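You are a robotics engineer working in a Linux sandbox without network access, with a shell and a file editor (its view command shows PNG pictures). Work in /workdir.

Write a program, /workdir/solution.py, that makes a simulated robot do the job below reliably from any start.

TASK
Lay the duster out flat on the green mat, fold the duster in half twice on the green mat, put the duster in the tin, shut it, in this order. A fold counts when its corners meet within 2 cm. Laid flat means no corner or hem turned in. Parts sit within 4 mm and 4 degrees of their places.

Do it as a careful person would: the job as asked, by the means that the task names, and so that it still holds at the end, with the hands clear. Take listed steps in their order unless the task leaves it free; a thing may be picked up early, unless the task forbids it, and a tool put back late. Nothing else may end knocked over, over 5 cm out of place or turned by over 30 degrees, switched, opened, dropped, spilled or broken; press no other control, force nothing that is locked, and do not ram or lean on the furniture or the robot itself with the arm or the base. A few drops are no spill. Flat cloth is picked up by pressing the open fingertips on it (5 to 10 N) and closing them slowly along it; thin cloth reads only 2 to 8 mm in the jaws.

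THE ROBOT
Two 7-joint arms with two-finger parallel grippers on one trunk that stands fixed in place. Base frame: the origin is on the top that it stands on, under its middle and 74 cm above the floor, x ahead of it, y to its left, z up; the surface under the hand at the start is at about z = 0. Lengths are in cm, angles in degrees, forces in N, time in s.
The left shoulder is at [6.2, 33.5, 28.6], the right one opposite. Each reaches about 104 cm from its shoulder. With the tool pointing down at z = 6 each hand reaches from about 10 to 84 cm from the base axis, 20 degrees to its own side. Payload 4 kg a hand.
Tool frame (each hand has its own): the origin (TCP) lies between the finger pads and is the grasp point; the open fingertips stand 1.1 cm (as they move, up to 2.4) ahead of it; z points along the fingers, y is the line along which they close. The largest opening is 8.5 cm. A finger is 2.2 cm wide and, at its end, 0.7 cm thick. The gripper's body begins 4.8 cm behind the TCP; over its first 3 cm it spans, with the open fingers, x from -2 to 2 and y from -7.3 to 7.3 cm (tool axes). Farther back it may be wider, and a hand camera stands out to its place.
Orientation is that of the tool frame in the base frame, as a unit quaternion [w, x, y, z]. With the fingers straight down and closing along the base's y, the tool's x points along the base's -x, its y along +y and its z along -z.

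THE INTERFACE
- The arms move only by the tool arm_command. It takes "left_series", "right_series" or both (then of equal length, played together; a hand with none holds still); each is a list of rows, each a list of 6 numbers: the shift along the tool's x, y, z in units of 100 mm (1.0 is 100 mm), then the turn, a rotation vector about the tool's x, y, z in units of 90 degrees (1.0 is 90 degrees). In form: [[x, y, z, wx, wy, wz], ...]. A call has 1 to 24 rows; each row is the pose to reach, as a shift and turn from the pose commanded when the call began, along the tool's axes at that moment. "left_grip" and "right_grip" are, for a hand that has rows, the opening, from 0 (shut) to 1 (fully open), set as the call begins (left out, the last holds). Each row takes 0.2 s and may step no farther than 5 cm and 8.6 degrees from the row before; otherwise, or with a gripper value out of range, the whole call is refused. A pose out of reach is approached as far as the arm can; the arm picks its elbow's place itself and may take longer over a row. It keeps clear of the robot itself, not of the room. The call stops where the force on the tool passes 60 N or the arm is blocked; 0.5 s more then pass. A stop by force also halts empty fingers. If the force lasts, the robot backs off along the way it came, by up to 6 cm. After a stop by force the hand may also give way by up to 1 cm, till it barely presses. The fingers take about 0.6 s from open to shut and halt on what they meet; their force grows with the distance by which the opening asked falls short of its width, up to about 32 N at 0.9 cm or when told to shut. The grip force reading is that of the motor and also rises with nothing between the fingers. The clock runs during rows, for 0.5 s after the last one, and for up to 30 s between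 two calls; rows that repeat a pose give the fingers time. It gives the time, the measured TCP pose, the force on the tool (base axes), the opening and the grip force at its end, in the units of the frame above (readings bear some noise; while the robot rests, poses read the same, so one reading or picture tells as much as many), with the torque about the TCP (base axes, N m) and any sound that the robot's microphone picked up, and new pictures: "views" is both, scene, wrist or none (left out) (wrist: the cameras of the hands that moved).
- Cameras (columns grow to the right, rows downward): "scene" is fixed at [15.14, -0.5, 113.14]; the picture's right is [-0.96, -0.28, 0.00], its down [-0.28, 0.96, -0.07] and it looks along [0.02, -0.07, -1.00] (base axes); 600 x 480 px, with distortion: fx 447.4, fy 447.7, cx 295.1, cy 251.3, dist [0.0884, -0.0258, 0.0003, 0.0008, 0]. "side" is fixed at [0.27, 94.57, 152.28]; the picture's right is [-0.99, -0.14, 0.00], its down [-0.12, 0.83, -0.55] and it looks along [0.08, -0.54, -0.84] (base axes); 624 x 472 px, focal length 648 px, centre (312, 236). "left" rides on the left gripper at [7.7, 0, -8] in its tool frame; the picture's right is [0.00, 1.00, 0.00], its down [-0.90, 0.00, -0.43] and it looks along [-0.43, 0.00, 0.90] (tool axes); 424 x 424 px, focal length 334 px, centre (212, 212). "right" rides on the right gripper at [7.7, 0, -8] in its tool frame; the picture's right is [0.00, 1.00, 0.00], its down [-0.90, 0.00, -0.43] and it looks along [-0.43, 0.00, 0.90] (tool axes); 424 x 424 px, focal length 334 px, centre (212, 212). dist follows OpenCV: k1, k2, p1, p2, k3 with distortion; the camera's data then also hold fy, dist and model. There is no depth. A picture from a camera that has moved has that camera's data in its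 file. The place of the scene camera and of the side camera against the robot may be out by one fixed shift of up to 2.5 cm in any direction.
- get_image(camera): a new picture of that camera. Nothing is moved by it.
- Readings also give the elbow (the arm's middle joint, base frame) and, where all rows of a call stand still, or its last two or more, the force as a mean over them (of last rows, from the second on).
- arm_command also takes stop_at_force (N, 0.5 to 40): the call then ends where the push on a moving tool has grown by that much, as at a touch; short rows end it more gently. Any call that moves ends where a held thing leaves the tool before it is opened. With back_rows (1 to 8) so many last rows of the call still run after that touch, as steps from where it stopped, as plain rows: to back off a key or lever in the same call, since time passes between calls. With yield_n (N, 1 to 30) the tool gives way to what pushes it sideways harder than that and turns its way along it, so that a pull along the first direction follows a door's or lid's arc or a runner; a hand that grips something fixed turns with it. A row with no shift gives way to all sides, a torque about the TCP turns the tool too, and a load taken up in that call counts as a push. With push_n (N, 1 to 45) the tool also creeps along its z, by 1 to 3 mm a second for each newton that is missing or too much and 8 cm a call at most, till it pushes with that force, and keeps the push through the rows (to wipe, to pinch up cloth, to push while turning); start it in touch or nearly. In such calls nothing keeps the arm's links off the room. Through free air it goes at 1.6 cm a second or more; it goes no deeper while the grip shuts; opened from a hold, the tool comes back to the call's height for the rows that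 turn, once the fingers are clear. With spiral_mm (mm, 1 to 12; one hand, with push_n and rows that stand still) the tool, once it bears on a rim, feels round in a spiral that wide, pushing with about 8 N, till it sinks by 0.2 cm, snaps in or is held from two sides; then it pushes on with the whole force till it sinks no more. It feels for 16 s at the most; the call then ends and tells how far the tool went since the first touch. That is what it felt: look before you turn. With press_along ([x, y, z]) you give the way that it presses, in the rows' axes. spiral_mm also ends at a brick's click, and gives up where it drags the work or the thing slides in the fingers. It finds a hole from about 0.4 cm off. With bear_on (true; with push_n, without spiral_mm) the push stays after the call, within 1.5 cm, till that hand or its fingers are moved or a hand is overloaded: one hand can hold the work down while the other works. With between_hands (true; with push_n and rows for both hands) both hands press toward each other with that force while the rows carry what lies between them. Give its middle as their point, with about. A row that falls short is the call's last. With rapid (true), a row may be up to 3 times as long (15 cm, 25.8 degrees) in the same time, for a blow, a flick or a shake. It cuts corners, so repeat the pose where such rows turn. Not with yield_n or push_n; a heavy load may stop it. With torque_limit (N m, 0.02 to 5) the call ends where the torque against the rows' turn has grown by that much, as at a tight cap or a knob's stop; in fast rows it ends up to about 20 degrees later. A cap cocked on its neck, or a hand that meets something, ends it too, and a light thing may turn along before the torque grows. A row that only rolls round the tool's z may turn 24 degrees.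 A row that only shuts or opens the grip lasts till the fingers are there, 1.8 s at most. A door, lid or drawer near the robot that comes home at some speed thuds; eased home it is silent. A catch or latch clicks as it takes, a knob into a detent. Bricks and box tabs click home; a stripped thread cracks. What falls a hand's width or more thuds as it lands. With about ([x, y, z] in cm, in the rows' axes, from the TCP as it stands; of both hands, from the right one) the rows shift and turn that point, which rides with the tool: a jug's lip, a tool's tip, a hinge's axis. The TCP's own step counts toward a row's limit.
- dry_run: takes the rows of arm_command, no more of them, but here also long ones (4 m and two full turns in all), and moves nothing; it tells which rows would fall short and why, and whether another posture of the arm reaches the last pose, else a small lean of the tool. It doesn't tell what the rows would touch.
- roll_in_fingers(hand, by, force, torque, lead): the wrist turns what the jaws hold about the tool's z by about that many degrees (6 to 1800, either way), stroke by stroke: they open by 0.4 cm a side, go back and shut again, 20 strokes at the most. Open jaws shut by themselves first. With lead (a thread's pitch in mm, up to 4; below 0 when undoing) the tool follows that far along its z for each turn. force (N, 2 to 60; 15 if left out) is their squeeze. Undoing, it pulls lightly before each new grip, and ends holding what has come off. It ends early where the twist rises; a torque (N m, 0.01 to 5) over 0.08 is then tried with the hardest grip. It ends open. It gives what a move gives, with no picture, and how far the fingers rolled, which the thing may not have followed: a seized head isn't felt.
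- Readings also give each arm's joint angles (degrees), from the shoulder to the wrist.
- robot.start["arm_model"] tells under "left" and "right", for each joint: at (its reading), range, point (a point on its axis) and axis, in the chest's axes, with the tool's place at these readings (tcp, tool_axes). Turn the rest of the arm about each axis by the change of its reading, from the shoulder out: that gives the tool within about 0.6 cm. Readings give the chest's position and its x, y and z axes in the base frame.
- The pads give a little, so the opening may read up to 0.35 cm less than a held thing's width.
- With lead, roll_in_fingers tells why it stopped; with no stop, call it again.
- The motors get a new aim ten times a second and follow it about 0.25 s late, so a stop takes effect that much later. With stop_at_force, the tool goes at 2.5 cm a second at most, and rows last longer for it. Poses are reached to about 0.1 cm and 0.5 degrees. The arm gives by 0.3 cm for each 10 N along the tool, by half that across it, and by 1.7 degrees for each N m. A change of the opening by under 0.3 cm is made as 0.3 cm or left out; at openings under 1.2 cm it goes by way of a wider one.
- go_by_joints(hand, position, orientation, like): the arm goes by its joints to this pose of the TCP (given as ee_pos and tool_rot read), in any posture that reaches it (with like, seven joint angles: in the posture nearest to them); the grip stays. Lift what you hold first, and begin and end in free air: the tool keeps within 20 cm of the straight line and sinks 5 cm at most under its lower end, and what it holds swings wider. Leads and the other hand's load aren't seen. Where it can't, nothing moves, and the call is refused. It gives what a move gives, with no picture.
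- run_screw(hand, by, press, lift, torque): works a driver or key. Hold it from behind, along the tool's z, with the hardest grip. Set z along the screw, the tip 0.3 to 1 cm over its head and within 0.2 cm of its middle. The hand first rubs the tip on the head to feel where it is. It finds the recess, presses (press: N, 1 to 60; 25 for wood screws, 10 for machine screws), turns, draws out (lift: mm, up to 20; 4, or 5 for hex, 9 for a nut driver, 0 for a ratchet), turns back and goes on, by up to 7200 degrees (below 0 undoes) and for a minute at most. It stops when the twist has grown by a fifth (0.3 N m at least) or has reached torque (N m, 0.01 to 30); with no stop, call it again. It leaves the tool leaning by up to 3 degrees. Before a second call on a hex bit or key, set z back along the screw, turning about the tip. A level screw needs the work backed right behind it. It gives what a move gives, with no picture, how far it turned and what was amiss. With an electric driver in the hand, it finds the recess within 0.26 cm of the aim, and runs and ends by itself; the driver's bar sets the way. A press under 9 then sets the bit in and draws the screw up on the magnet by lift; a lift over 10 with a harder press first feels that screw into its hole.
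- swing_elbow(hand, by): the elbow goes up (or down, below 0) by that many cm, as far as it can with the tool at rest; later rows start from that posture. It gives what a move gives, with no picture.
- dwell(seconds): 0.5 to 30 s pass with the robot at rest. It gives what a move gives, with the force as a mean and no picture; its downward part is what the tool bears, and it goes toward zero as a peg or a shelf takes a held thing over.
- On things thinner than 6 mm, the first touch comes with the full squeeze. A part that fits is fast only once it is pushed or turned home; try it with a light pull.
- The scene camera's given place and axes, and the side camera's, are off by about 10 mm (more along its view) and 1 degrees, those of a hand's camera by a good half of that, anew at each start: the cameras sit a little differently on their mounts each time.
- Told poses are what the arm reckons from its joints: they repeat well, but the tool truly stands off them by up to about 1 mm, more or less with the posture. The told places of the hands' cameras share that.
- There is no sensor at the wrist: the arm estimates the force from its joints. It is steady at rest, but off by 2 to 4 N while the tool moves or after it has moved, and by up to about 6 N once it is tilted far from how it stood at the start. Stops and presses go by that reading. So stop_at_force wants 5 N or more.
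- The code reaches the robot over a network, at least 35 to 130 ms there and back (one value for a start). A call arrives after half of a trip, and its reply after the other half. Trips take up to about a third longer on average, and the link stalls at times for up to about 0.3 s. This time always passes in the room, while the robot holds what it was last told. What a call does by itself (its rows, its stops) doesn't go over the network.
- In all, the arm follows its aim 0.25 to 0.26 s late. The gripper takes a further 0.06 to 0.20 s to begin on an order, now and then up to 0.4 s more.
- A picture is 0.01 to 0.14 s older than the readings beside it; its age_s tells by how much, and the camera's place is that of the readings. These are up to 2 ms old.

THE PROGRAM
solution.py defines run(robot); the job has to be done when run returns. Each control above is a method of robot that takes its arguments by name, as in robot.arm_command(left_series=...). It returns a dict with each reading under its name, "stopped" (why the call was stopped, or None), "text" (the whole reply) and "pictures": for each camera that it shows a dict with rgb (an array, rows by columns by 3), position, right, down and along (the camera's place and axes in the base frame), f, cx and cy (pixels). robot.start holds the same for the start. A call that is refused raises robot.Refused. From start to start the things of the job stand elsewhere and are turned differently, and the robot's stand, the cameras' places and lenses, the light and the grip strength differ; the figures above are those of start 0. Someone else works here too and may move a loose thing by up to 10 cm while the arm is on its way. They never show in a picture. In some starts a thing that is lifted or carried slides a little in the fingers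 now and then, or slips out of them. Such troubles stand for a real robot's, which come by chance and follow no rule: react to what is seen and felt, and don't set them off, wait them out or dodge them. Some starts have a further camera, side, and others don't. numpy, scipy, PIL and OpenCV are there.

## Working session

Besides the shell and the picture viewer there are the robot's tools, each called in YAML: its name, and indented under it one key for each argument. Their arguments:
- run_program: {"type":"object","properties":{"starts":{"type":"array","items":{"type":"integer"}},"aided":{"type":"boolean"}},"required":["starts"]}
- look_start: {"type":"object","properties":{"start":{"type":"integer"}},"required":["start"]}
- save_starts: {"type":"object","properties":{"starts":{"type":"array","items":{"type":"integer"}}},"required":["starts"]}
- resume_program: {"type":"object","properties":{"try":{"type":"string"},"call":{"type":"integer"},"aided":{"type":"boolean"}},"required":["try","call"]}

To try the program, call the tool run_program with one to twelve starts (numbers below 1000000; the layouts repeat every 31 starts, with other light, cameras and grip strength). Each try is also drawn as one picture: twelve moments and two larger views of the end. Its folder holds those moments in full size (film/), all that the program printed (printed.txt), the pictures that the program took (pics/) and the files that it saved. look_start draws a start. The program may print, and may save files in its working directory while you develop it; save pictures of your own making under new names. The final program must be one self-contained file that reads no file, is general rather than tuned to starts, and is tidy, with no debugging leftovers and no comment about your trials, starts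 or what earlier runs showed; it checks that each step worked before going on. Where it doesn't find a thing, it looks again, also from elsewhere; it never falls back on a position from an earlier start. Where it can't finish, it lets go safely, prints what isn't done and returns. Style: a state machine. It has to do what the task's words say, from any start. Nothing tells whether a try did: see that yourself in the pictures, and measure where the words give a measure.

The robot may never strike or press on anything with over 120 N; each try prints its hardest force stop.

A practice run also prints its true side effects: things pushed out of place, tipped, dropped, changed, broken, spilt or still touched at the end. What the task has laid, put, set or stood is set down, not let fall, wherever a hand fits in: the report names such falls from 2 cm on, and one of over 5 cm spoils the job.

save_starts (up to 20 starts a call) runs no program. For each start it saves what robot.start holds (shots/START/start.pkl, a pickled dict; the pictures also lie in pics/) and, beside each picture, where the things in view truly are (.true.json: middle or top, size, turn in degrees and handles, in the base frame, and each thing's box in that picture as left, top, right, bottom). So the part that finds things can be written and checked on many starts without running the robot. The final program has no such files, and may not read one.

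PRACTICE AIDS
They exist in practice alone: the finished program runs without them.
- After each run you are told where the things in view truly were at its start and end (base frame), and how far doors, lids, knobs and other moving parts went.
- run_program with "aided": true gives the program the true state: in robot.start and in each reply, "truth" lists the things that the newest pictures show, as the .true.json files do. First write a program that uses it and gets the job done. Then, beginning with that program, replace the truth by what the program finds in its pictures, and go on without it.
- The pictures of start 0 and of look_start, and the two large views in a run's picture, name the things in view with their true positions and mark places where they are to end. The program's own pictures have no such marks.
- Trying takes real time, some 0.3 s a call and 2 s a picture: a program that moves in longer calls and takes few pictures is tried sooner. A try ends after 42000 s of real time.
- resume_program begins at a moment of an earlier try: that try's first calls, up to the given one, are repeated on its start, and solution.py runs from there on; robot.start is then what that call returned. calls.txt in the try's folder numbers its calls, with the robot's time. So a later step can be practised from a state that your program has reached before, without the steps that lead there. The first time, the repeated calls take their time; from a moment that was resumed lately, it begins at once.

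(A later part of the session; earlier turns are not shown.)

```bash
cd /workdir; cat dev/spy.py dev/x3.py dev/st5.py dev/st6.py k4.py t19.py t20.py
```

```text
import pickle as _pk, time as _tm
class Spy:
    def __init__(s,r):
        s._r=r; s.start=r.start; s.Refused=r.Refused; s.n=0; s.t0=_tm.time(); s.f=open('log.txt','w'); s.truth={}; s._keep(r.start)
    def note(s,*a): s.f.write(' '.join(map(str,a))+'\n'); s.f.flush()
    def _keep(s,r):
        for t in r.get('truth',[]) or []: s.truth[t['name']]=t if 'centre' in t else s.truth.get(t['name'],t)
        if r.get('pictures'):
            d=dict(r); d['pictures']={c:dict(p,rgb=cv2.imencode('.png',p['rgb'])[1]) for c,p in r['pictures'].items()}
            _pk.dump(d,open(f'r{s.n:03d}.pkl','wb'))
            for t in r.get('truth',[]) or []:
                if t['name'][:3]=='tin' and 'centre' in t: s.note('    B',t['name'],t['centre'],t['yaw'],t['tilt'])
                if t['name']=='duster': s.note('    T',t['own_corners'],'top',t['top_z'],'open',t['lies_open'],{k:v for k,v in t.items() if k not in('name','own_corners','top_z','lies_open','corners','box','centre')} or '')
    def __getattr__(s,name):
        def f(**k):
            s.n+=1
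            try: r=getattr(s._r,name)(**k)
            except s.Refused as e: s.note(s.n,name,'REFUSED',e); raise
            o={a:b for a,b in k.items() if not a.endswith('series') and a not in('press_along','orientation','like') and b!='none'}
            s.note(s.n,name[:4],f"t={r.get('time')} real={_tm.time()-s.t0:.0f}",o,(r.get('stopped') or '')[:110], r['text'][:300] if name=='dry_run' else [l for l in r['text'].split('\n') if 'reach' in l or not l.startswith(('time','left','right','chest')) and 'stopped' not in l] or '')
            for h in HANDS:
                if (h+'_series' in k or k.get('hand')==h) and h+'_ee_pos' in r:
                    s.note('   ',h[0],r[h+'_ee_pos'],'F',r[h+'_wrist_force'],*(('M',r[h+'_wrist_torque']) if 'push_n' in k else ()),'w',r[h+'_grip_width'],r[h+'_finger_force'],'q',[round(x) for x in r[h+'_joint angles']],'e',[round(x) for x in r[h+'_elbow']])
            s._keep(r)
            return r
        return f

import os, sys, traceback, builtins
ROBOT=None; VIEWS=not os.environ.get('V')
def startno(): return int(os.getcwd().split('start')[-1])
def note(*a): ROBOT.note(*a)
def print(*a): builtins.print(*a); note('PRINT',*a)
def fmt(v):
    if isinstance(v,Rect): return f'R({v.centre.round(2).tolist()} {v.yaw:.1f} {v.size.round(1).tolist()} t{v.top:.1f})'
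    if isinstance(v,Tip): return f'Tip({v.place.round(1).tolist()} {v.inward:.0f} q{v.quality:.2f})'
    if isinstance(v,Outline): return f'Outline(a{v.area/784:.3f} open{v.open.mean() if len(v.open) else 0:.2f} {fmt(v.tips)})'
    if isinstance(v,Pair): return f'Pair(c{v.cost:.1f} along{v.along:.0f} {fmt(v.tips)} {fmt(v.poses)})'
    if isinstance(v,np.ndarray): return str(v.round(1).tolist())
    if isinstance(v,(list,tuple)): return '['+' '.join(fmt(x) for x in v)+']'
    if isinstance(v,dict): return '{'+' '.join(f'{k}:{fmt(x)}' for k,x in v.items())+'}'
    if isinstance(v,(float,np.floating)): return f'{v:.2f}'
    if isinstance(v,(str,int,bool,np.bool_,type(None))): return str(v)
    return '.'
def watch(owner,name,before=False):
    f=globals()[name] if owner is None else getattr(owner,name)
    def g(*a,**k):
        if before: note('>>',name,fmt([x for x in a if not isinstance(x,Outline)]))
        r=f(*a,**k)
        if not before: note('==',name,fmt([x for x in a if not isinstance(x,Outline)]),'->',fmt(r))
        return r
    if owner is None: globals()[name]=g
    else: setattr(owner,name,staticmethod(g) if isinstance(owner.__dict__[name],staticmethod) else g)
_play=Arms.play
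def play(self,rows,*a,**k):
    m=self.margin(rows)
    if len(m)>6 or m.min()<1: self.robot.note('  margin',m.min().round(1),'at',m.argmin(),'of',len(m),{h:np.round(r[-1]).tolist() for h,r in rows.items()})
    if m.min()<0.5 and os.environ.get('V'):
        for i in range(len(m)):
            if m[i]<0.5: builtins.print(self.robot.n+1,i,m[i].round(1),[(h[0],rows[h][i].round().astype(int).tolist(),float(clearance(h,rows[h][i],self.boxes).round(1)[0]),int(joint_margin(h,rows[h][i])[0])) for h in rows])
    if (len(rows)==2 or LIMIT.get('look') and self.holds(next(iter(rows)))) and not a and 'views' not in k and 'push_n' not in k and VIEWS: k['views']='both'
    return _play(self,rows,*a,**k)
Arms.play=play
def dump(job,state):
    sc=job.scene
    _pk.dump(dict(state=state,gains=job.eyes.gains,fixes=job.eyes.fixes,shut=job.arms.shut,duster=sc.duster,
        rects={k:getattr(sc,k) and vars(getattr(sc,k)) for k in('mat','tin','lid')},
        home=job.tin_home and vars(job.tin_home),job={k:v for k,v in vars(job).items() if isinstance(v,(int,bool))}),open(f'state{job.robot.n:03d}.pk','wb'))
def load(job,path):
    d=_pk.load(open(path,'rb')); sc=job.scene
    job.eyes.gains,job.eyes.fixes,job.arms.shut,sc.duster=d['gains'],d['fixes'],d['shut'],d['duster']
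    for k,v in d['rects'].items(): setattr(sc,k,v and Rect(**v))
    vars(job).update(d['job']); job.tin_home=d['home'] and Rect(**d['home']); sc.mind(sc.tin,sc.lid); dump(job,d['state']); return d['state']
class Enough(BaseException): pass
LIMIT=dict(t=900,real=4500)
def staged(name):
    f=getattr(Job,name)
    def g(self):
        if self.arms.reading['time']-self.robot.start['time']>LIMIT['t'] or _tm.time()-self.robot.t0>LIMIT['real']: raise Enough
        note('STATE',name,'after call',self.robot.n,'t',self.arms.reading['time']); dump(self,name)
        if os.environ.get('V'): builtins.print('STATE',name,self.robot.n,self.arms.reading['time'])
        return f(self)
    setattr(Job,name,g)
for _n in LEFT_TO_DO: staged(_n)
for _o,_n in ((Outline,'misfit'),(Outline,'flaws'),(Outline,'differs'),(Scene,'follow'),(Scene,'find_duster'),(Spreader,'plan_lay'),(Hands,'hover'),(Arms,'pinch'),
              (None,'free_place'),(None,'lies_in_tin'),(None,'put_lid_on'),(None,'seat_lid'),(None,'resting_place')): watch(_o,_n)
for _o,_n in ((Spreader,'drag'),(Spreader,'lay'),(Spreader,'tug'),(Spreader,'smooth'),(Spreader,'place'),(Spreader,'trail'),(Pair,'take'),(Pair,'stretch'),(Pair,'release'),(Hands,'take'),(Hands,'scoop'),(None,'move_tin'),(Job,'let_go')): watch(_o,_n,True)
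def begin(robot):
    global ROBOT
    ROBOT=Spy(robot); return Job(ROBOT)
def guarded(f,*a):
    try: f(*a)
    except Enough: print('ENOUGH')
    except Exception: print(traceback.format_exc())
def run(robot): guarded(begin(robot).run)

STARTS=[int(s) for s in '6 13 26 9 0 18 8 7 12 3 10 14'.split()]
def idx(): return STARTS.index(startno()) if startno() in STARTS else startno()%12
LIMIT.update(t=800,real=4000)
_begin=begin
def begin(robot):
    global FLIP_ASIDE,AT_CREASE
    FLIP_ASIDE=[10.,9.][idx()//2%2]; AT_CREASE=AT_CREASE._replace(layers=[.25,.21,.25][idx()%3]); return _begin(robot)
_take_packet=take_packet
def take_packet(hands,outline,packet):
    global RAISE_PATH,AT_CREASE
    k=idx()%2*2; note('>> S%d'%k)
    if k<2: return _take_packet(hands,outline,packet)
    keep=RAISE_PATH,AT_CREASE; RAISE_PATH=((2.2, 2.6, 2.5, 8), (2.9, 2.8, 4.5, 17), (3.8, 3.3, 6.5, 23)); AT_CREASE=AT_CREASE._replace(layers=.45)
    try: hands.scoop(outline,packet.facing(packet.yaw+180),8.)
    finally: RAISE_PATH,AT_CREASE=keep
    note('== pinch -> scooped',hands.arms.width('right')); return SCOOP_DEPTH
watch(None,'straighten_strip',True)
_p2=Arms.play
def play2(self,rows,*a,**k):
    if LIMIT.get('look') and VIEWS and not a and 'views' not in k and list(rows)==['right'] and rows['right'][-1][2]<8 and 'push_n' not in k and LIMIT['look']>1: k['views']='wrist'
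    return _p2(self,rows,*a,**k)
Arms.play=play2
def looking(name):
    f=getattr(Job,name)
    def g(self):
        LIMIT['look']=2; note('>> V aside',FLIP_ASIDE,'layers',AT_CREASE.layers)
        try: return f(self)
        finally: LIMIT['look']=0
    setattr(Job,name,g)
looking('fold_twice'); looking('stow')
_so=Job.start_over
def start_over(self):
    print('START OVER')
    if self.arms.reading['time']>430: raise Enough
    return _so(self)
Job.start_over=start_over
def shut(self): raise Enough
Job.shut=shut
if os.environ.get('V')=='2':
    def run(robot):
        job=begin(robot); job.find_things(); job.make_room(); job.scene.duster=np.array([24,15.]); job.fold_twice(); job.scene.duster=np.array([24,22.])
        job.robot._r.poly=Rect((24.7,22),0,14.2).corners(); job.put_back(); job.stow()

STARTS=[int(s) for s in '125 126 128 129 135 139 140 141 143 144 145 146'.split()]
def idx(): return STARTS.index(startno()) if startno() in STARTS else startno()%12
LIMIT.update(t=950,real=4600)
_begin=begin
def begin(robot):
    global AT_PACKET
    AT_PACKET=AT_PACKET._replace(opening=[5.2,6.2][idx()%2]); return _begin(robot)
_take_packet=take_packet
def take_packet(hands,outline,packet):
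    note('>> S%d'%(idx()%2)); return _take_packet(hands,outline,packet)
watch(None,'straighten_strip',True)
def looking(name):
    f=getattr(Job,name)
    def g(self):
        LIMIT['look']=1; note('>> V aside',FLIP_ASIDE,'layers',DRAPE_SKEW)
        try: return f(self)
        finally: LIMIT['look']=0
    setattr(Job,name,g)
looking('fold_twice'); looking('stow')
_so=Job.start_over
def start_over(self):
    print('START OVER'); return _so(self)
Job.start_over=start_over
import sys; sys.path.insert(0,'/workdir')
from final import *
np.set_printoptions(precision=1,suppress=True,linewidth=160)
shape=Rect((24.7,15),90,(27.8,14.1)); way,side=shape.axes(); corner=np.array([31.75,1.2])
def reaching(aside, depth, z=1.3, opening=SCOOP_OPENING, tilt=SCOOP_TILT, roll=0): return edge_on(corner + depth * way + aside * side, z, shape.yaw, opening, tilt, roll)
def raising(path): return [np.r_[corner + depth * way + aside * side, z, 90, lean * (way - side)] for depth, aside, z, lean in path]
def show(n,r,l=None):
    print(n,r,'q',posture('right',r)[0][0],'clr',clearance('right',r,ROOM)[0].round(1),'jm',joint_margin('right',r)[0].round(0), '' if l is None else ('gap',ball_gap(arm_balls('right',r),arm_balls('left',l))[0].round(1),joint_margin('left',l)[0].round()))
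hi=raising(RAISE_PATH)[-1]; lo=raising(LOWER_PATH)
E=[(-9, 7, -25), (-4, 2.5, -40), (-1.5, 1.3, SCOOP_TILT), (SCOOP_DEPTH, 1.3, SCOOP_TILT)]
show('wait',reaching(4.5,-9,7,tilt=-25,roll=35),pose((30.5,3.2),.5,90,3,0))
show('wait',reaching(4.5,-9,7,tilt=-25,roll=35),pose((30.5,-1.8),11.5,90,3,0))
for d,z,t in E: show('entry',reaching(4.5,d,z,tilt=t,roll=35),hi)
show('mid',reaching(7.25,3,roll=17),lo[0]); show('end',reaching(10,3),lo[1]); show('end',reaching(9,3),lo[1]); show('shut',reaching(10,3,opening=.3),lo[1])
for d,z,t in ((-1, 1.5, -42), (-3, 5, -30), (-3, 11, 0)): show('back',reaching(10,d,z,2.5,t))
start=corner+10*side+3*way; end=start+(27.6-5.5)*way
for s,z,t in FLIP_PATH: show('flip',edge_on(start+s*(end-start),1.1+z*22,90,.3,t))
for d,z,t in FLIP_STROKE: show('stroke',edge_on(end+d*way,z,90,3.4,t))
print()
for roll in (0,20,35):
  for entry in (4.5,5.5):
    r=reaching(entry,3,roll=roll); out=[]
    for lx,ly in ((10,20),(20,20),(10,30),(20,30),(30,20),(30,30),(15,40)):
        l=np.r_[hi[:4],lx,ly]; out.append(f'{lx},{ly}:{ball_gap(arm_balls("right",r),arm_balls("left",l))[0]:.1f}/{joint_margin("left",l)[0]:.0f}')
    print(roll,entry,*out)
for aside in (9,10):
    r=reaching(aside,3); out=[]
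    for lx,ly in ((10,20),(20,20),(10,30),(20,30),(30,20),(30,30),(15,40)):
        l=np.r_[lo[1][:4],lx,ly]; out.append(f'{lx},{ly}:{ball_gap(arm_balls("right",r),arm_balls("left",l))[0]:.1f}/{clearance("left",l)[0]:.0f}')
    print('low',aside,*out)
# corner offsets (against the mean of the two lowest layers) per stage
import sys,glob,re,ast,numpy as np
np.set_printoptions(precision=1,suppress=True,floatmode='fixed',sign=' ')
for d in sorted(glob.glob(f'runs/{sys.argv[1]}_start*'),key=lambda s:int(s.split('start')[-1])):
    st=None; out=[]; order=None; pend=False; S=''; yaw=None
    for l in open(d+'/log.txt'):
        if l.startswith('STATE'): st=l.split()[1]; pend=True
        if l.startswith('>> V aside') and not S: S=l.split()[3]+'/'+l.split()[5]
        if l.startswith('>> S'): S+=' '+l[3:].strip()
        if l.startswith('    B tin ['): tin=np.array(ast.literal_eval(l[l.index('['):l.index(']')+1])); ty=float(l.split(']')[1].split()[0])
        if l.startswith('    T'):
            T=np.array(ast.literal_eval(l[6:l.index(' top')]))
            if st=='fold_once' and order is None and T[:,0].max()>25: pass
            if st=='spread' or (st=='fold_once' and False): F=T
            if pend and st=='fold_twice':
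                near=np.argsort(T[:,1])[:2]; far=np.argsort(T[:,1])[2:]
                o=[near[np.argmin(T[near,2])],near[np.argmax(T[near,2])],far[np.argmax(T[far,2])],far[np.argmin(T[far,2])]]
                order=o; out.append('f1 '+str((T[o[1]]-T[o[0]])[:2])+str((T[o[2]]-T[o[3]])[:2])); pend=False
            if pend and st in('check_folds','check_tin') and order:
                pend=False; P=T[order]; D=np.linalg.norm(P[:,None]-P,axis=-1).max(); R=P-P[3]
                if st=='check_tin':
                    c=P[:,:2].mean(0)-tin[:2]; a=np.degrees(np.arctan2(c[1],c[0]))-135; a=ty+90*round((a-ty)/90); a=np.radians(a)
                    R[:,:2]=R[:,:2]@np.array([[np.cos(a),-np.sin(a)],[np.sin(a),np.cos(a)]]); b=(P[3,:2]-tin[:2])@np.array([[np.cos(a),-np.sin(a)],[np.sin(a),np.cos(a)]])
                out.append(f'{st[6:9]} {D:.1f} '+''.join(str(r[:2]) for r in R[:3])+(f' z{R[:3,2].max():.1f}' if st!='check_tin' else ' at'+str(b)))
    print(d[14:].ljust(3),S.ljust(12),' | '.join(out))
# near corners (lower, upper) during the scoop and flip
import sys,glob,re,ast,numpy as np
np.set_printoptions(precision=1,suppress=True,floatmode='fixed',sign=' ',linewidth=250)
for d in sorted(sum((glob.glob(f'runs/{r}_start*') for r in sys.argv[1:]),[]),key=lambda s:(s[:8],int(s.split('start')[-1]))):
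    st=None; out=[]; o=None; T0=None; hand={}; mark=None; last=None; V=''
    for l in open(d+'/log.txt'):
        if l.startswith('STATE'):
            st=l.split()[1]
            if st=='put_back' and out: break
        if re.match(r'    [lr] \[',l): hand[l[4]]=(np.array(ast.literal_eval(l[6:l.index(']')+1])),float(l.split(' w ')[1].split()[0]))
        if l.startswith('    T'):
            T=np.array(ast.literal_eval(l[6:l.index(' top')]))
            if st=='fold_twice' and o is None:
                near=np.argsort(T[:,1])[:2]; o=[near[np.argmin(T[near,2])],near[np.argmax(T[near,2])]]; T0=T[o]
            if o is not None:
                x=(T[o]-T0)[:,0]
                if last is None or abs(x-last).max()>.25 or st=='check_folds' and not mark:
                    mark=st=='check_folds'
                    if last is not None: out.append(('END' if mark else f"L{hand['l'][0][2]:.0f}w{hand['l'][1]:.2f}" if hand['l'][0][2]<20 else f"R{hand['r'][0][1]:.0f}w{hand['r'][1]:.2f}")+str(x))
                    last=x
    print(d[5:8],d[14:].ljust(3),' '.join(out))
```

```bash
cd /workdir; python3 t20.py 039 040 | cut -c1-230; python3 t19.py 039; python3 t19.py 040; python3 k4.py
```

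```text
039 0   L3w0.96[ 0.0  0.3] L9w0.96[ 0.4  1.4] L4w0.96[-0.5  0.5] L14w2.44[-0.2  0.8] R27w3.44[ 0.0  1.1] END[-0.5  0.4]
039 3   L3w0.24[ 0.0  0.4] L9w0.24[ 0.5  1.7] L5w0.24[-0.4  0.7] R27w0.24[ 0.0  1.3] R27w3.44[ 0.2  1.6] END[-0.3  0.9]
039 6   L3w0.99[ 0.0  0.3] L9w0.96[ 0.5  1.6] L4w0.96[-0.2  0.6] L4w2.38[-0.2  0.9] END[-0.7  0.3]
039 7   L3w0.23[ 0.0  0.3] L9w0.23[ 0.1  1.4] L4w0.23[-0.1  0.8] R27w0.23[ 0.2  0.9] R27w3.43[-0.3  1.0] END[-0.7  0.5]
039 8   L3w0.25[ 0.0  0.4] L9w0.25[ 0.1  2.2] L5w0.25[ 0.0  1.6] L14w2.45[ 0.0  1.3] R27w0.25[-0.6  0.6] END[-1.1  0.2]
039 9   L3w0.24[ 0.0  0.4] L9w0.24[ 0.1  1.2] L4w0.24[-0.3  0.7] R27w0.24[ 0.5  1.5] R27w3.43[ 0.8  1.8] END[ 0.3  1.2]
039 10  L3w0.25[ 0.1  0.5] L9w0.25[ 1.6  2.2] L5w0.25[ 0.5  1.4] END[ 0.1  0.9]
039 12  L3w0.25[ 0.0  0.5] L9w0.25[ 1.0  1.9] L4w0.25[-0.3  0.9] L14w2.45[-0.2  1.2] END[-0.7  0.6]
039 13  L9w0.88[ 0.3  1.5] L4w0.88[-0.5  0.9] END[-0.8  0.7]
039 14  L3w0.24[ 0.0  0.5] L9w0.24[ 0.2  1.5] L5w0.24[-0.1  1.1] L14w2.45[-0.1  0.8] R27w0.24[-0.4  1.0] END[-0.6  0.8]
039 18  L3w0.35[ 0.0  0.4] L9w0.24[ 0.7  1.6] L5w0.24[ 0.1  0.9] L5w2.43[ 0.2  1.2] R27w0.24[ 0.7  1.5] END[-0.1  0.8]
039 26  L9w0.20[ 4.9  3.3] L9w0.20[ 4.9  1.9] L4w0.20[ 2.0  2.1] R27w0.36[ 2.5  2.3] R27w3.43[ 1.5  1.4] END[ 1.7  1.5]
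040 125 L3w0.28[ 0.1  0.5] L9w0.28[ 1.4  0.8] L5w0.28[ 0.8  1.0] R26w3.44[ 1.1  1.5] END[ 1.1  1.3]
040 126 L9w0.87[ 0.3  0.3] L5w0.25[ 0.6 -1.0] R26w0.25[ 1.5  0.0] END[ 1.2  0.0]
040 128 L3w0.44[-0.2  0.3] L4w0.24[-0.7 -0.2] R26w0.24[-0.4  0.1] R26w3.44[-0.9  0.0] END[-0.7  0.1]
040 129 L3w0.31[ 0.0  0.4] L9w0.28[ 0.2  1.9] L5w0.28[-0.6  0.8] L5w2.41[-0.3  1.0] R26w0.25[-0.1  1.3] R26w3.44[ 0.3  1.8] END[-0.2  1.0]
040 135 L3w0.24[ 0.0  0.5] L9w0.24[ 0.1  2.3] L5w0.24[-0.3  1.5] END[-0.6  1.0]
040 139 
040 140 L9w0.89[ 2.4  1.1] L5w0.89[ 0.4 -0.1] R25w0.23[ 0.8  0.4] R25w3.43[ 0.1  0.0] END[ 0.7  0.4]
040 141 L3w0.22[ 0.0  0.3] L9w0.22[ 0.0  1.3] L5w0.22[-0.3  0.9] L5w2.44[-0.1  1.2] R26w3.44[ 0.0  1.7] END[-0.5  0.8]
040 143 L3w0.25[ 0.0  0.3] L9w0.25[ 0.0  2.4] L5w0.25[-0.5  1.3] R26w0.25[-1.2  0.9] R26w3.44[-1.5  0.4] END[-1.3  0.7]
040 144 L3w0.24[ 0.0  0.4] L9w0.24[-0.1  2.4] L5w0.24[-1.5  0.7] R26w3.44[-1.4  1.1] END[-1.9  0.3]
040 145 L3w0.26[ 0.0  0.3] L9w0.26[ 0.0  2.3] L4w0.26[-0.9  1.2] R26w0.23[-1.2  0.9] END[-1.3  0.7]
040 146 L3w0.25[ 0.1  0.4] L9w0.25[ 0.2  1.9] L4w0.25[-0.2  1.2] R26w3.44[ 0.2  1.9] END[-0.3  1.0]
0   10.0/0.21 S0 f1 [ 0.1  0.0][-0.3  0.8] | fol 2.4 [-1.3  1.6][-0.3  2.4][-0.5  0.6] z0.6 | tin 2.5 [-1.4  1.3][-0.2  2.5][-0.6  0.8] at[-5.8  4.0]
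3   10.0/0.25 S2 f1 [ 0.2 -0.4][-0.1 -0.4] | fol 2.5 [-0.6  0.2][ 0.8  1.7][-0.2 -0.6] z0.2 | tin 7.4 [-4.1  4.6][-2.7  6.9][-2.9  3.9] at[-0.9 -2.1]
6   10.0/0.25 S0 f1 [ 0.1 -0.1][-1.0  0.2] | fol 2.3 [-0.5  1.5][ 0.6  2.2][ 0.0  0.2] z0.4 | tin 1.6 [-1.6 -0.2][-0.7  1.1][-0.7 -0.3] at[-7.3  5.0]
7   9.0/0.21 S2  f1 [ 0.2 -0.2][-0.1 -0.1] | fol 2.5 [-0.8  0.7][ 0.6  2.1][-0.2 -0.3] z0.2 | tin 3.8 [-1.5  2.1][-0.2  3.8][-0.1  0.9] at[-4.3  1.1]
8   9.0/0.25 S0  f1 [ 0.0  0.6][ 0.3 -0.3] | fol 2.1 [-0.8  0.6][ 0.5  1.4][ 0.1 -0.6] z0.7 | tin 3.4 [-3.3 -0.9][-1.5  0.3][-2.0 -1.5] at[-4.5  5.3]
9   9.0/0.25 S2  f1 [ 0.4 -0.4][ 0.0  0.0] | fol 2.4 [-0.3  0.3][ 1.0  1.8][-0.1 -0.3] z0.2 | tin 7.1 [-5.4  4.6][-4.3  5.6][-4.6  4.1] at[-0.3 -3.0]
10  9.0/0.21 S0  f1 [ 0.2  0.1][ 0.1 -0.2] | fol 2.7 [-0.1  0.9][ 0.9  2.2][ 0.1 -0.4] z0.5 | tin 3.2 [-0.3  1.0][ 0.7  2.3][-0.5 -0.7] at[-8.1  4.0]
12  10.0/0.25 S0 f1 [ 0.1 -0.2][ 0.3 -0.3] | fol 2.3 [-0.6  0.2][ 0.8  1.7][ 0.0 -0.5] z0.2 | tin 2.5 [-0.5  0.5][ 0.7  1.9][-0.2 -0.5] at[-6.7  4.8]
13  10.0/0.21 S2 f1 [ 0.0 -0.4][ 0.2 -0.5] | fol 2.6 [-0.8 -0.2][ 0.7  1.9][ 0.1 -0.5] z0.2
14  9.0/0.25 S2  f1 [ 0.2 -0.3][-0.1 -0.3] | fol 2.8 [-0.7  0.9][ 0.9  2.2][-0.1 -0.4] z0.4 | tin 4.3 [-1.7  2.7][ 0.1  4.3][-0.1  1.4] at[-3.8  2.1]
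18  10.0/0.25 S2 f1 [ 0.2 -0.1][-0.1 -0.2] | fol 2.4 [-0.4  0.9][ 0.7  1.9][-0.1 -0.4] z0.8 | tin 4.3 [-1.0  2.9][ 0.0  4.3][ 0.3  1.4] at[-3.9  1.9]
26  9.0/0.25 S0  f1 [ 0.5  2.0][ 0.1  0.3] | fol 3.9 [ 2.0  3.4][ 2.3  0.7][ 0.1  0.3] z0.2 | tin 4.6 [ 2.2  3.7][ 3.1  3.3][ 0.1  0.6] at[-8.3  3.7]
125 10.0/0.5 S0  f1 [ 0.7  1.5][ 0.2  0.0] | fol 3.0 [ 0.8  2.6][ 1.7  2.5][ 0.4  0.0] z1.0 | tin 17.0 [-0.1 -1.1][ 3.9  4.5][ 15.4   5.9] at[-7.4  8.0]
126 10.0/0.5 S1  f1 [ 3.1 -1.0][ 0.1  1.5] | fol 2.4 [ 0.2  0.9][ 2.1  1.1][ 0.0  1.2] z0.2 | tin 2.5 [-1.5 -2.0][-0.4 -1.9][-1.5  0.3] at[-6.1  7.5]
128 10.0/0.5 S0  f1 [-1.2  0.9][ 0.2  1.1] | fol 1.8 [ 1.5 -0.1][ 1.1  0.2][ 0.1  0.9] z0.8 | tin 2.6 [ 0.6 -1.3][ 0.4 -1.1][ 0.2  1.3] at[-6.9  6.7] | tin 2.6 [ 0.6 -1.3][ 0.4 -1.1][ 0.2  1.3] at[-6.9  6.7]
129 10.0/0.5 S1  f1 [ 0.4 -0.3][-0.5 -0.2] | fol 2.2 [-1.0 -0.5][ 0.6  0.9][-0.3 -0.6] z0.4 | tin 2.4 [-0.9 -0.3][ 0.9  1.2][-0.3 -0.5] at[-6.6  4.9]
135 10.0/0.5 S0  f1 [ 0.0  0.0][-0.1 -0.2] | fol 2.2 [-0.7 -0.9][ 0.9  0.5][-0.2 -0.6] z0.7 | tin 2.6 [-1.1 -0.8][ 0.7  1.0][-0.5  0.3] at[-7.1  6.1]
139              
140 10.0/0.5 S0  f1 [-0.6  1.0][ 0.4  0.7] | fol 2.9 [ 2.5  1.1][ 1.6  1.1][ 0.0  0.7] z0.9 | tin 2.4 [ 1.5  0.2][ 1.8  1.5][-0.1  1.3] at[-5.0  4.4]
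141 10.0/0.5 S1  f1 [ 0.3  0.0][ 0.1 -0.2] | fol 2.1 [-0.6 -0.9][ 1.0  0.4][-0.1 -0.6] z0.5 | tin 3.2 [-1.3 -2.8][ 0.6 -1.1][-0.9 -1.8] at[-6.6  7.5] | tin 3.2 [-1.3 -2.8][ 0.6 -1.1][-0.9 -1.8] at[-6.6  7.5]
143 10.0/0.5 S0  f1 [ 0.1  0.2][-0.1 -0.4] | fol 2.7 [-1.1 -0.7][ 1.0  0.9][-0.3 -0.8] z0.8 | tin 3.0 [-1.0 -2.1][ 1.2 -0.1][-0.4 -0.8] at[-6.5  7.0] | tin 3.0 [-1.0 -2.1][ 1.2 -0.1][-0.4 -0.8] at[-6.5  7.0] | tin 3.0 [-1.0 -2.1][ 1.2 -0.1][-0.4 -0.8] at[-6.5  7.0] | tin 3.0 [-1.0 -2.1][ 1.2 -0.1][-0.4 -0.8] at[-6.5  7.0]
144 10.0/0.5 S1  f1 [ 0.2  0.0][ 0.0 -0.1] | fol 3.1 [-1.9 -1.4][ 0.5  0.6][-0.1 -0.5] z0.3 | tin 3.0 [-1.8 -1.6][ 0.4  0.4][-0.3 -0.3] at[-6.5  6.1] | tin 3.0 [-1.8 -1.6][ 0.4  0.4][-0.3 -0.3] at[-6.5  6.1]
145 10.0/0.5 S0  f1 [ 0.0  0.0][ 0.1 -0.2] | fol 2.5 [-1.3 -0.4][ 0.7  1.0][-0.2 -0.6] z0.6
146 10.0/0.5 S1  f1 [ 0.2  0.1][ 0.4  0.6] | fol 2.0 [-0.7 -0.1][ 0.8  1.0][ 0.1  0.1] z0.8 | tin 2.3 [-0.9 -0.7][ 1.0  0.6][-0.3  0.0] at[-5.7  7.7] | tin 2.3 [-0.9 -0.7][ 1.0  0.6][-0.3  0.1] at[-5.7  7.7]
wait [ 25.1  -5.1   8.   38.3  15.5 -24.4] q [-27.2  26.7   0.  130.4  51.7  37.9 -56.8] clr 10.1 jm 11.0 ('gap', np.float64(2.4), np.float64(21.0))
wait [ 25.1  -5.1   8.   38.3  15.5 -24.4] q [-27.2  26.7   0.  130.4  51.7  37.9 -56.8] clr 10.1 jm 11.0 ('gap', np.float64(-3.6), np.float64(29.0))
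entry [ 25.1  -5.1   8.   38.3  15.5 -24.4] q [-27.2  26.7   0.  130.4  51.7  37.9 -56.8] clr 10.1 jm 11.0 ('gap', np.float64(6.0), np.float64(23.0))
entry [ 25.1  -0.5   4.2  40.5  16.3 -39. ] q [ -23.1   41.3    0.   134.4   85.7   42.4 -101.4] clr 5.3 jm 7.0 ('gap', np.float64(4.6), np.float64(23.0))
entry [ 25.1   1.9   3.2  41.2  16.6 -43.9] q [ -23.6   46.8    0.   134.    93.5   47.  -111.5] clr 3.9 jm 7.0 ('gap', np.float64(3.2), np.float64(23.0))
entry [ 25.1   6.4   3.2  41.2  16.6 -43.9] q [ -30.9   46.8    0.   130.2   97.4   46.5 -106.5] clr 3.9 jm 11.0 ('gap', np.float64(-0.0), np.float64(23.0))
mid [ 23.3   6.9   3.4  23.2  16.6 -43.9] q [-33.5  46.5   0.  132.5 101.8  46.7 -91.1] clr 4.0 jm 8.0 ('gap', np.float64(0.8), np.float64(24.0))
end [ 21.6   7.2   3.3   6.2  16.6 -43.9] q [-35.8  46.6   0.  134.8 106.3  47.3 -77.4] clr 3.9 jm 4.0 ('gap', np.float64(0.9), np.float64(26.0))
end [ 22.6   7.2   3.3   6.2  16.6 -43.9] q [-34.7  46.6   0.  133.3 103.9  46.9 -75.4] clr 3.9 jm 6.0 ('gap', np.float64(0.0), np.float64(26.0))
shut [ 21.8   4.3   1.4   6.2  16.6 -43.9] q [-30.9  50.5   0.  137.  106.7  48.7 -85.3] clr 2.1 jm 3.0 ('gap', np.float64(2.5), np.float64(26.0))
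back [ 21.7   1.1   2.3   5.8  16.4 -41. ] q [-27.4  46.5   0.  139.1 101.3  45.  -82. ] clr 3.2 jm 2.0 
back [ 21.7  -0.7   5.6   4.   15.7 -29.3] q [-33.6  32.2   0.  135.3  76.6  34.1 -43.3] clr 7.5 jm 6.0 
back [21.7 -0.5 11.   0.  15.  -0. ] q [-53.1  26.9   0.  110.   15.   53.2  43. ] clr 12.8 jm 31.0 
flip [ 21.8   5.    3.8   5.3  16.2 -38. ] q [-36.   41.3   0.  134.4  98.1  40.6 -65.8] clr 5.0 jm 7.0 
flip [ 21.8   8.3   7.8   3.3  15.5 -24.4] q [-48.7  31.3   0.  120.2  57.2  33.5  -4.8] clr 10.0 jm 21.0 
flip [21.8 15.4 10.1  0.7 15.  -4.9] q [-61.9  39.2   0.   88.   18.6  57.1  50.4] clr 13.6 jm 49.0 
flip [21.8 20.9  8.8 -1.1 15.   7.8] q [-67.4  54.6   0.   58.5  10.9  80.2  65.3] clr 9.3 jm 34.0 
flip [21.8 25.3  5.5 -1.6 15.1 11.7] q [-69.5  67.6   0.   36.7   9.9  92.2  70. ] clr 7.0 jm 22.0 
flip [21.8 26.4  2.2 -1.7 15.1 12.7] q [-69.9  73.3   0.   29.9   9.7  94.   70.9] clr 4.7 jm 15.0 
stroke [21.7 27.5  1.7 -1.1 15.   7.8] q [-69.5  69.5   0.   38.7  11.3  84.7  68.2] clr 4.9 jm 24.0 
stroke [21.7 29.   1.6 -0.3 15.   2. ] q [-68.9  66.1   0.   46.1  13.7  75.5  64.8] clr 5.1 jm 31.0 
stroke [21.7 31.8  1.4  0.  15.  -0. ] q [-69.4  69.2   0.   39.3  14.4  77.3  65.5] clr 5.1 jm 24.0 
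stroke [21.7 31.8  4.9  0.  15.  -0. ] q [-69.4  67.    0.   37.7  14.2  81.   66.5] clr 6.2 jm 23.0 
stroke [21.7 28.  11.9  0.  15.  -0. ] q [-68.2  56.6   0.   47.6  14.1  81.8  65.5] clr 7.0 jm 32.0 

0 4.5 10,20:-1.4/14 20,20:-1.7/22 10,30:-1.5/8 20,30:-1.7/17 30,20:-2.2/30 30,30:-1.8/26 15,40:-1.7/9
0 5.5 10,20:-2.0/14 20,20:-2.2/22 10,30:-2.2/8 20,30:-2.1/17 30,20:-2.3/30 30,30:-1.8/26 15,40:-2.3/9
20 4.5 10,20:-2.0/14 20,20:-1.6/22 10,30:-2.0/8 20,30:-1.6/17 30,20:-1.2/30 30,30:-1.2/26 15,40:-1.8/9
20 5.5 10,20:-1.2/14 20,20:-0.7/22 10,30:-1.2/8 20,30:-0.8/17 30,20:-0.3/30 30,30:-0.3/26 15,40:-0.9/9
35 4.5 10,20:-0.6/14 20,20:-0.2/22 10,30:-0.5/8 20,30:-0.1/17 30,20:0.1/30 30,30:0.3/26 15,40:-0.3/9
35 5.5 10,20:0.2/14 20,20:0.3/22 10,30:0.3/8 20,30:0.7/17 30,20:-0.2/30 30,30:1.0/26 15,40:0.6/9
low 9 10,20:-1.8/6 20,20:-0.6/5 10,30:-0.6/5 20,30:0.3/5 30,20:0.8/4 30,30:1.6/4 15,40:1.1/5
low 10 10,20:-1.1/6 20,20:0.3/5 10,30:-0.0/5 20,30:1.1/5 30,20:1.0/4 30,30:2.3/4 15,40:1.6/5
```

```bash
cd /workdir; cat tr.py; python3 tr.py stow,check_tin 040_start141 040_start143 040_start135 040_start144 2>&1 | cut -c1-200 | head -70; for s in 141 135 144; do grep -E "^STATE" runs/040_start$s/log.txt | awk '{printf "%s:%s ", $2,$5}'; echo; grep -E "real=" runs/040_start$s/log.txt | awk '{split($4,a,"="); if ($1%20==0) printf "%s:%s ", $1,a[2]}'; echo; done
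```

```text
# tr.py STATE run... : corner track from a state on
import sys,re
for run in sys.argv[2:]:
    print(run); on=False; last=None; hand=''
    for l in open(f'runs/{run}/log.txt'):
        if l.startswith('STATE'): 
            if on: print('  ',l.strip())
            on=l.split()[1] in sys.argv[1].split(',')
        m=re.match(r'(\d+) \w+ t=',l)
        if m: n=m[1]; hand=''
        if re.match(r'    [lr] \[',l): hand+=' '+l.strip()[0]+re.search(r'\[.*?\]',l)[0].replace(',','')+' w'+l.split(' w ')[1].split()[0]
        if on and l.startswith('    T'):
            t=l.strip()[2:].replace(',','').split(' open')[0]
            if t!=last: print('  ',n,t,hand)
            last=t
        if on and l.startswith(('== pinch','PRINT','>> V','>> S')): print('  ',l.strip()[:3],l.strip()[-22:])
040_start141
   178 [[17.2 28.2 0.8] [18.8 29.5 0.5] [17.7 28.5 0.5] [17.8 29.1 0.3]] top 2.5  r[27.79 18.68 37.72] w8.51
   >>  >> S1
   193 [[17.2 28.1 0.9] [18.9 29.7 0.6] [17.8 28.7 0.5] [17.8 29.1 0.3]] top 3.4  r[24.53 19.55 2.94] w0.81
   194 [[17.2 28.2 0.8] [18.9 29.8 0.6] [17.8 28.8 0.5] [17.8 29.1 0.3]] top 3.7  r[24.43 19.55 3.26] w0.78
   ==  0 10.00 88.05] -> True
   195 [[17.0 24.9 11.5] [18.7 24.3 9.1] [17.4 24.0 9.4] [18.6 23.3 7.2]] top 21.6  r[24.52 22.78 21.32] w0.78
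   196 [[28.5 -8.0 11.5] [30.2 -7.9 9.1] [29.1 -8.4 9.4] [30.4 -9.4 7.1]] top 21.5  r[36.37 -8.52 21.23] w0.78
   197 [[28.5 -8.2 11.4] [30.2 -8.2 9.0] [29.2 -9.2 9.3] [30.4 -9.6 7.0]] top 21.5  r[36.37 -8.45 21.18] w0.78
   198 [[26.7 4.3 7.7] [28.5 4.3 5.3] [27.3 3.6 5.5] [28.6 3.3 3.2]] top 17.6  r[34.77 3.17 17.31] w0.7
   199 [[28.4 -9.0 1.0] [29.8 -7.0 0.9] [28.6 -7.9 0.7] [29.2 -6.0 0.5]] top 4.7  r[37.26 -14.57 3.88] w0.7
   200 [[28.3 -8.9 0.9] [29.9 -6.9 0.9] [28.6 -7.8 0.7] [29.2 -5.9 0.5]] top 2.8  r[37.38 -15.77 4.13] w3.11
   STATE check_tin after call 201 t 419.5
   205 [[28.3 -8.9 1.0] [29.9 -6.9 0.9] [28.6 -7.8 0.7] [29.2 -5.9 0.5]] top 2.8  r[32.15 -13.57 26.81] w8.47
   STATE shut after call 205 t 424.7
   STATE shut after call 215 t 443.5
040_start143
   198 [[16.5 28.3 0.6] [18.6 29.9 1.1] [17.3 28.2 0.5] [17.6 29.0 0.3]] top 3.6  r[18.67 21.18 37.96] w8.51
   >>  >> S0
   211 [[16.2 28.0 0.6] [18.4 30.0 1.0] [17.2 28.2 0.5] [17.5 28.9 0.3]] top 3.6  r[23.8 19.44 2.92] w0.64
   212 [[16.1 28.1 0.6] [18.3 30.1 0.9] [17.2 28.2 0.5] [17.5 28.9 0.3]] top 3.8  r[23.8 19.32 3.3] w0.56
   ==  0 10.00 91.91] -> True
   213 [[15.9 23.5 10.3] [17.7 23.3 8.0] [16.5 22.4 8.3] [17.3 20.0 6.9]] top 21.9  r[23.7 22.51 21.4] w0.56
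   214 [[24.3 -12.8 10.2] [26.2 -12.9 8.0] [24.9 -13.7 8.3] [25.8 -15.7 6.9]] top 21.9  r[31.98 -13.3 21.44] w0.56
   215 [[24.4 -11.8 10.2] [26.3 -12.0 8.0] [25.0 -12.7 8.3] [25.6 -13.9 6.8]] top 21.9  r[31.97 -13.28 21.42] w0.56
   216 [[24.1 -0.3 6.2] [25.9 -0.5 4.0] [24.6 -1.1 4.2] [25.2 -3.1 2.7]] top 17.7  r[31.74 -2.28 17.26] w0.56
   217 [[24.5 -12.6 0.9] [26.7 -10.6 1.4] [25.1 -11.3 0.8] [25.5 -10.5 0.5]] top 4.7  r[32.48 -20.03 3.84] w0.39
   218 [[24.6 -12.6 0.9] [26.8 -10.6 1.5] [25.2 -11.3 0.9] [25.6 -10.5 0.5]] top 3.4  r[32.48 -21.3 4.1] w2.8
   STATE check_tin after call 219 t 477.9
   223 [[24.6 -12.6 1.0] [26.8 -10.6 1.5] [25.2 -11.3 0.9] [25.6 -10.5 0.5]] top 2.4  r[27.35 -17.38 26.84] w8.51
   STATE shut after call 223 t 483.2
   STATE shut after call 234 t 508.2
   STATE shut after call 245 t 528.2
   STATE shut after call 259 t 557.1
040_start135
   177 [[17.2 28.0 0.5] [18.8 29.4 1.0] [17.7 28.3 0.4] [17.9 28.9 0.3]] top 2.5  r[20.21 19.49 37.87] w8.52
   >>  >> S0
   190 [[16.9 28.0 0.4] [18.6 29.6 0.9] [17.7 28.4 0.5] [17.8 28.7 0.3]] top 2.9  r[24.48 18.61 2.82] w1.12
   191 [[16.9 28.2 0.4] [18.5 29.8 0.9] [17.7 28.5 0.5] [17.8 28.7 0.3]] top 3.1  r[24.57 18.71 3.25] w1.09
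   ==  0 10.00 88.08] -> True
   192 [[17.3 22.9 10.0] [18.5 24.2 8.3] [18.1 22.1 8.2] [20.4 20.6 6.5]] top 20.9  r[24.72 21.97 21.31] w1.09
   193 [[33.6 -10.3 10.0] [34.1 -8.4 8.0] [34.4 -10.3 8.1] [39.9 -10.7 6.8]] top 21.0  r[39.46 -6.03 21.4] w0.92
   194 [[33.0 -9.6 10.0] [33.4 -7.6 8.1] [33.3 -9.2 8.2] [38.0 -10.2 6.6]] top 21.0  r[39.46 -6.03 21.39] w0.92
   195 [[26.6 -0.4 5.9] [27.1 1.6 3.9] [26.8 0.2 4.1] [31.5 -1.0 2.4]] top 16.8  r[33.13 3.06 17.2] w0.92
   196 [[31.9 -9.7 0.7] [32.3 -7.2 1.1] [31.7 -8.5 0.7] [32.4 -8.4 0.5]] top 3.8  r[43.31 -11.57 3.77] w0.92
   197 [[31.9 -9.6 0.7] [32.3 -7.1 1.1] [31.7 -8.4 0.7] [32.3 -8.3 0.5]] top 3.1  r[44.06 -12.55 4.03] w3.32
   STATE check_tin after call 198 t 416.8
   STATE shut after call 200 t 419.0
040_start144
   188 [[15.8 27.6 0.3] [18.2 29.6 0.6] [17.6 28.5 0.5] [17.7 29.0 0.3]] top 2.0  r[22.48 17.18 37.98] w8.52
   >>  >> S1
   203 [[15.9 27.3 0.5] [18.2 29.4 0.6] [17.6 28.6 0.5] [17.7 29.0 0.3]] top 3.2  r[24.22 19.45 2.89] w0.52
   204 [[15.9 27.3 0.6] [18.2 29.4 0.6] [17.6 28.6 0.5] [17.7 29.0 0.3]] top 3.7  r[24.21 19.42 3.37] w0.52
   ==  0 10.00 88.58] -> True
   205 [[15.8 23.9 11.8] [18.0 24.2 9.4] [17.5 23.3 9.5] [17.8 22.8 8.9]] top 21.5  r[24.28 22.57 21.22] w0.52
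   206 [[43.3 -5.3 11.7] [43.5 -3.1 9.3] [44.6 -3.8 9.5] [45.5 -3.6 8.8]] top 21.6  r[45.27 2.85 21.3] w0.48
   207 [[43.1 -5.3 11.7] [43.2 -3.1 9.3] [44.0 -3.8 9.5] [44.7 -3.5 8.8]] top 21.6  r[45.28 2.81 21.31] w0.48
   208 [[31.2 -3.1 7.7] [30.9 -0.8 5.3] [31.7 -1.5 5.4] [32.4 -1.3 4.7]] top 17.5  r[33.78 4.97 17.23] w0.48
   209 [[43.0 -5.3 0.8] [41.5 -2.7 0.9] [42.0 -3.5 0.7] [41.8 -3.2 0.6]] top 4.6  r[51.43 1.56 3.88] w0.48
   210 [[43.0 -5.3 0.8] [41.5 -2.7 0.9] [42.0 -3.5 0.7] [41.9 -3.2 0.6]] top 3.4  r[52.65 1.35 4.19] w2.88
   STATE check_tin after call 211 t 437.1
   213 [[43.1 -5.3 0.7] [41.6 -2.7 0.9] [42.1 -3.5 0.7] [41.9 -3.2 0.6]] top 2.6  r[47.85 -2.68 26.85] w8.52
   STATE shut after call 213 t 439.3
   STATE shut after call 223 t 457.7
find_things:0 make_room:21 make_room:31 spread:33 spread:52 spread:87 spread:100 fold_once:102 fold_twice:129 check_folds:162 put_back:164 put_back:174 stow:176 check_tin:201 shut:205 check_tin:213 shut:215 
20:149 40:248 60:412 80:714 100:1060 120:1271 140:1691 160:2199 180:2310 200:2744 220:2829 
find_things:0 make_room:23 make_room:32 spread:34 spread:53 spread:88 spread:99 fold_once:101 fold_twice:128 check_folds:161 put_back:163 put_back:173 stow:175 check_tin:198 shut:200 
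20:136 40:226 60:409 80:679 100:1102 120:1391 140:1794 160:2271 180:2370 200:2801 
find_things:0 make_room:21 make_room:30 spread:32 spread:62 spread:97 spread:108 fold_once:112 fold_twice:139 check_folds:172 put_back:174 put_back:184 stow:186 check_tin:211 shut:213 check_tin:221 shut:223 
20:144 40:232 60:412 80:616 100:1083 120:1216 140:1775 160:2120 180:2368 200:2514 220:2918 
```

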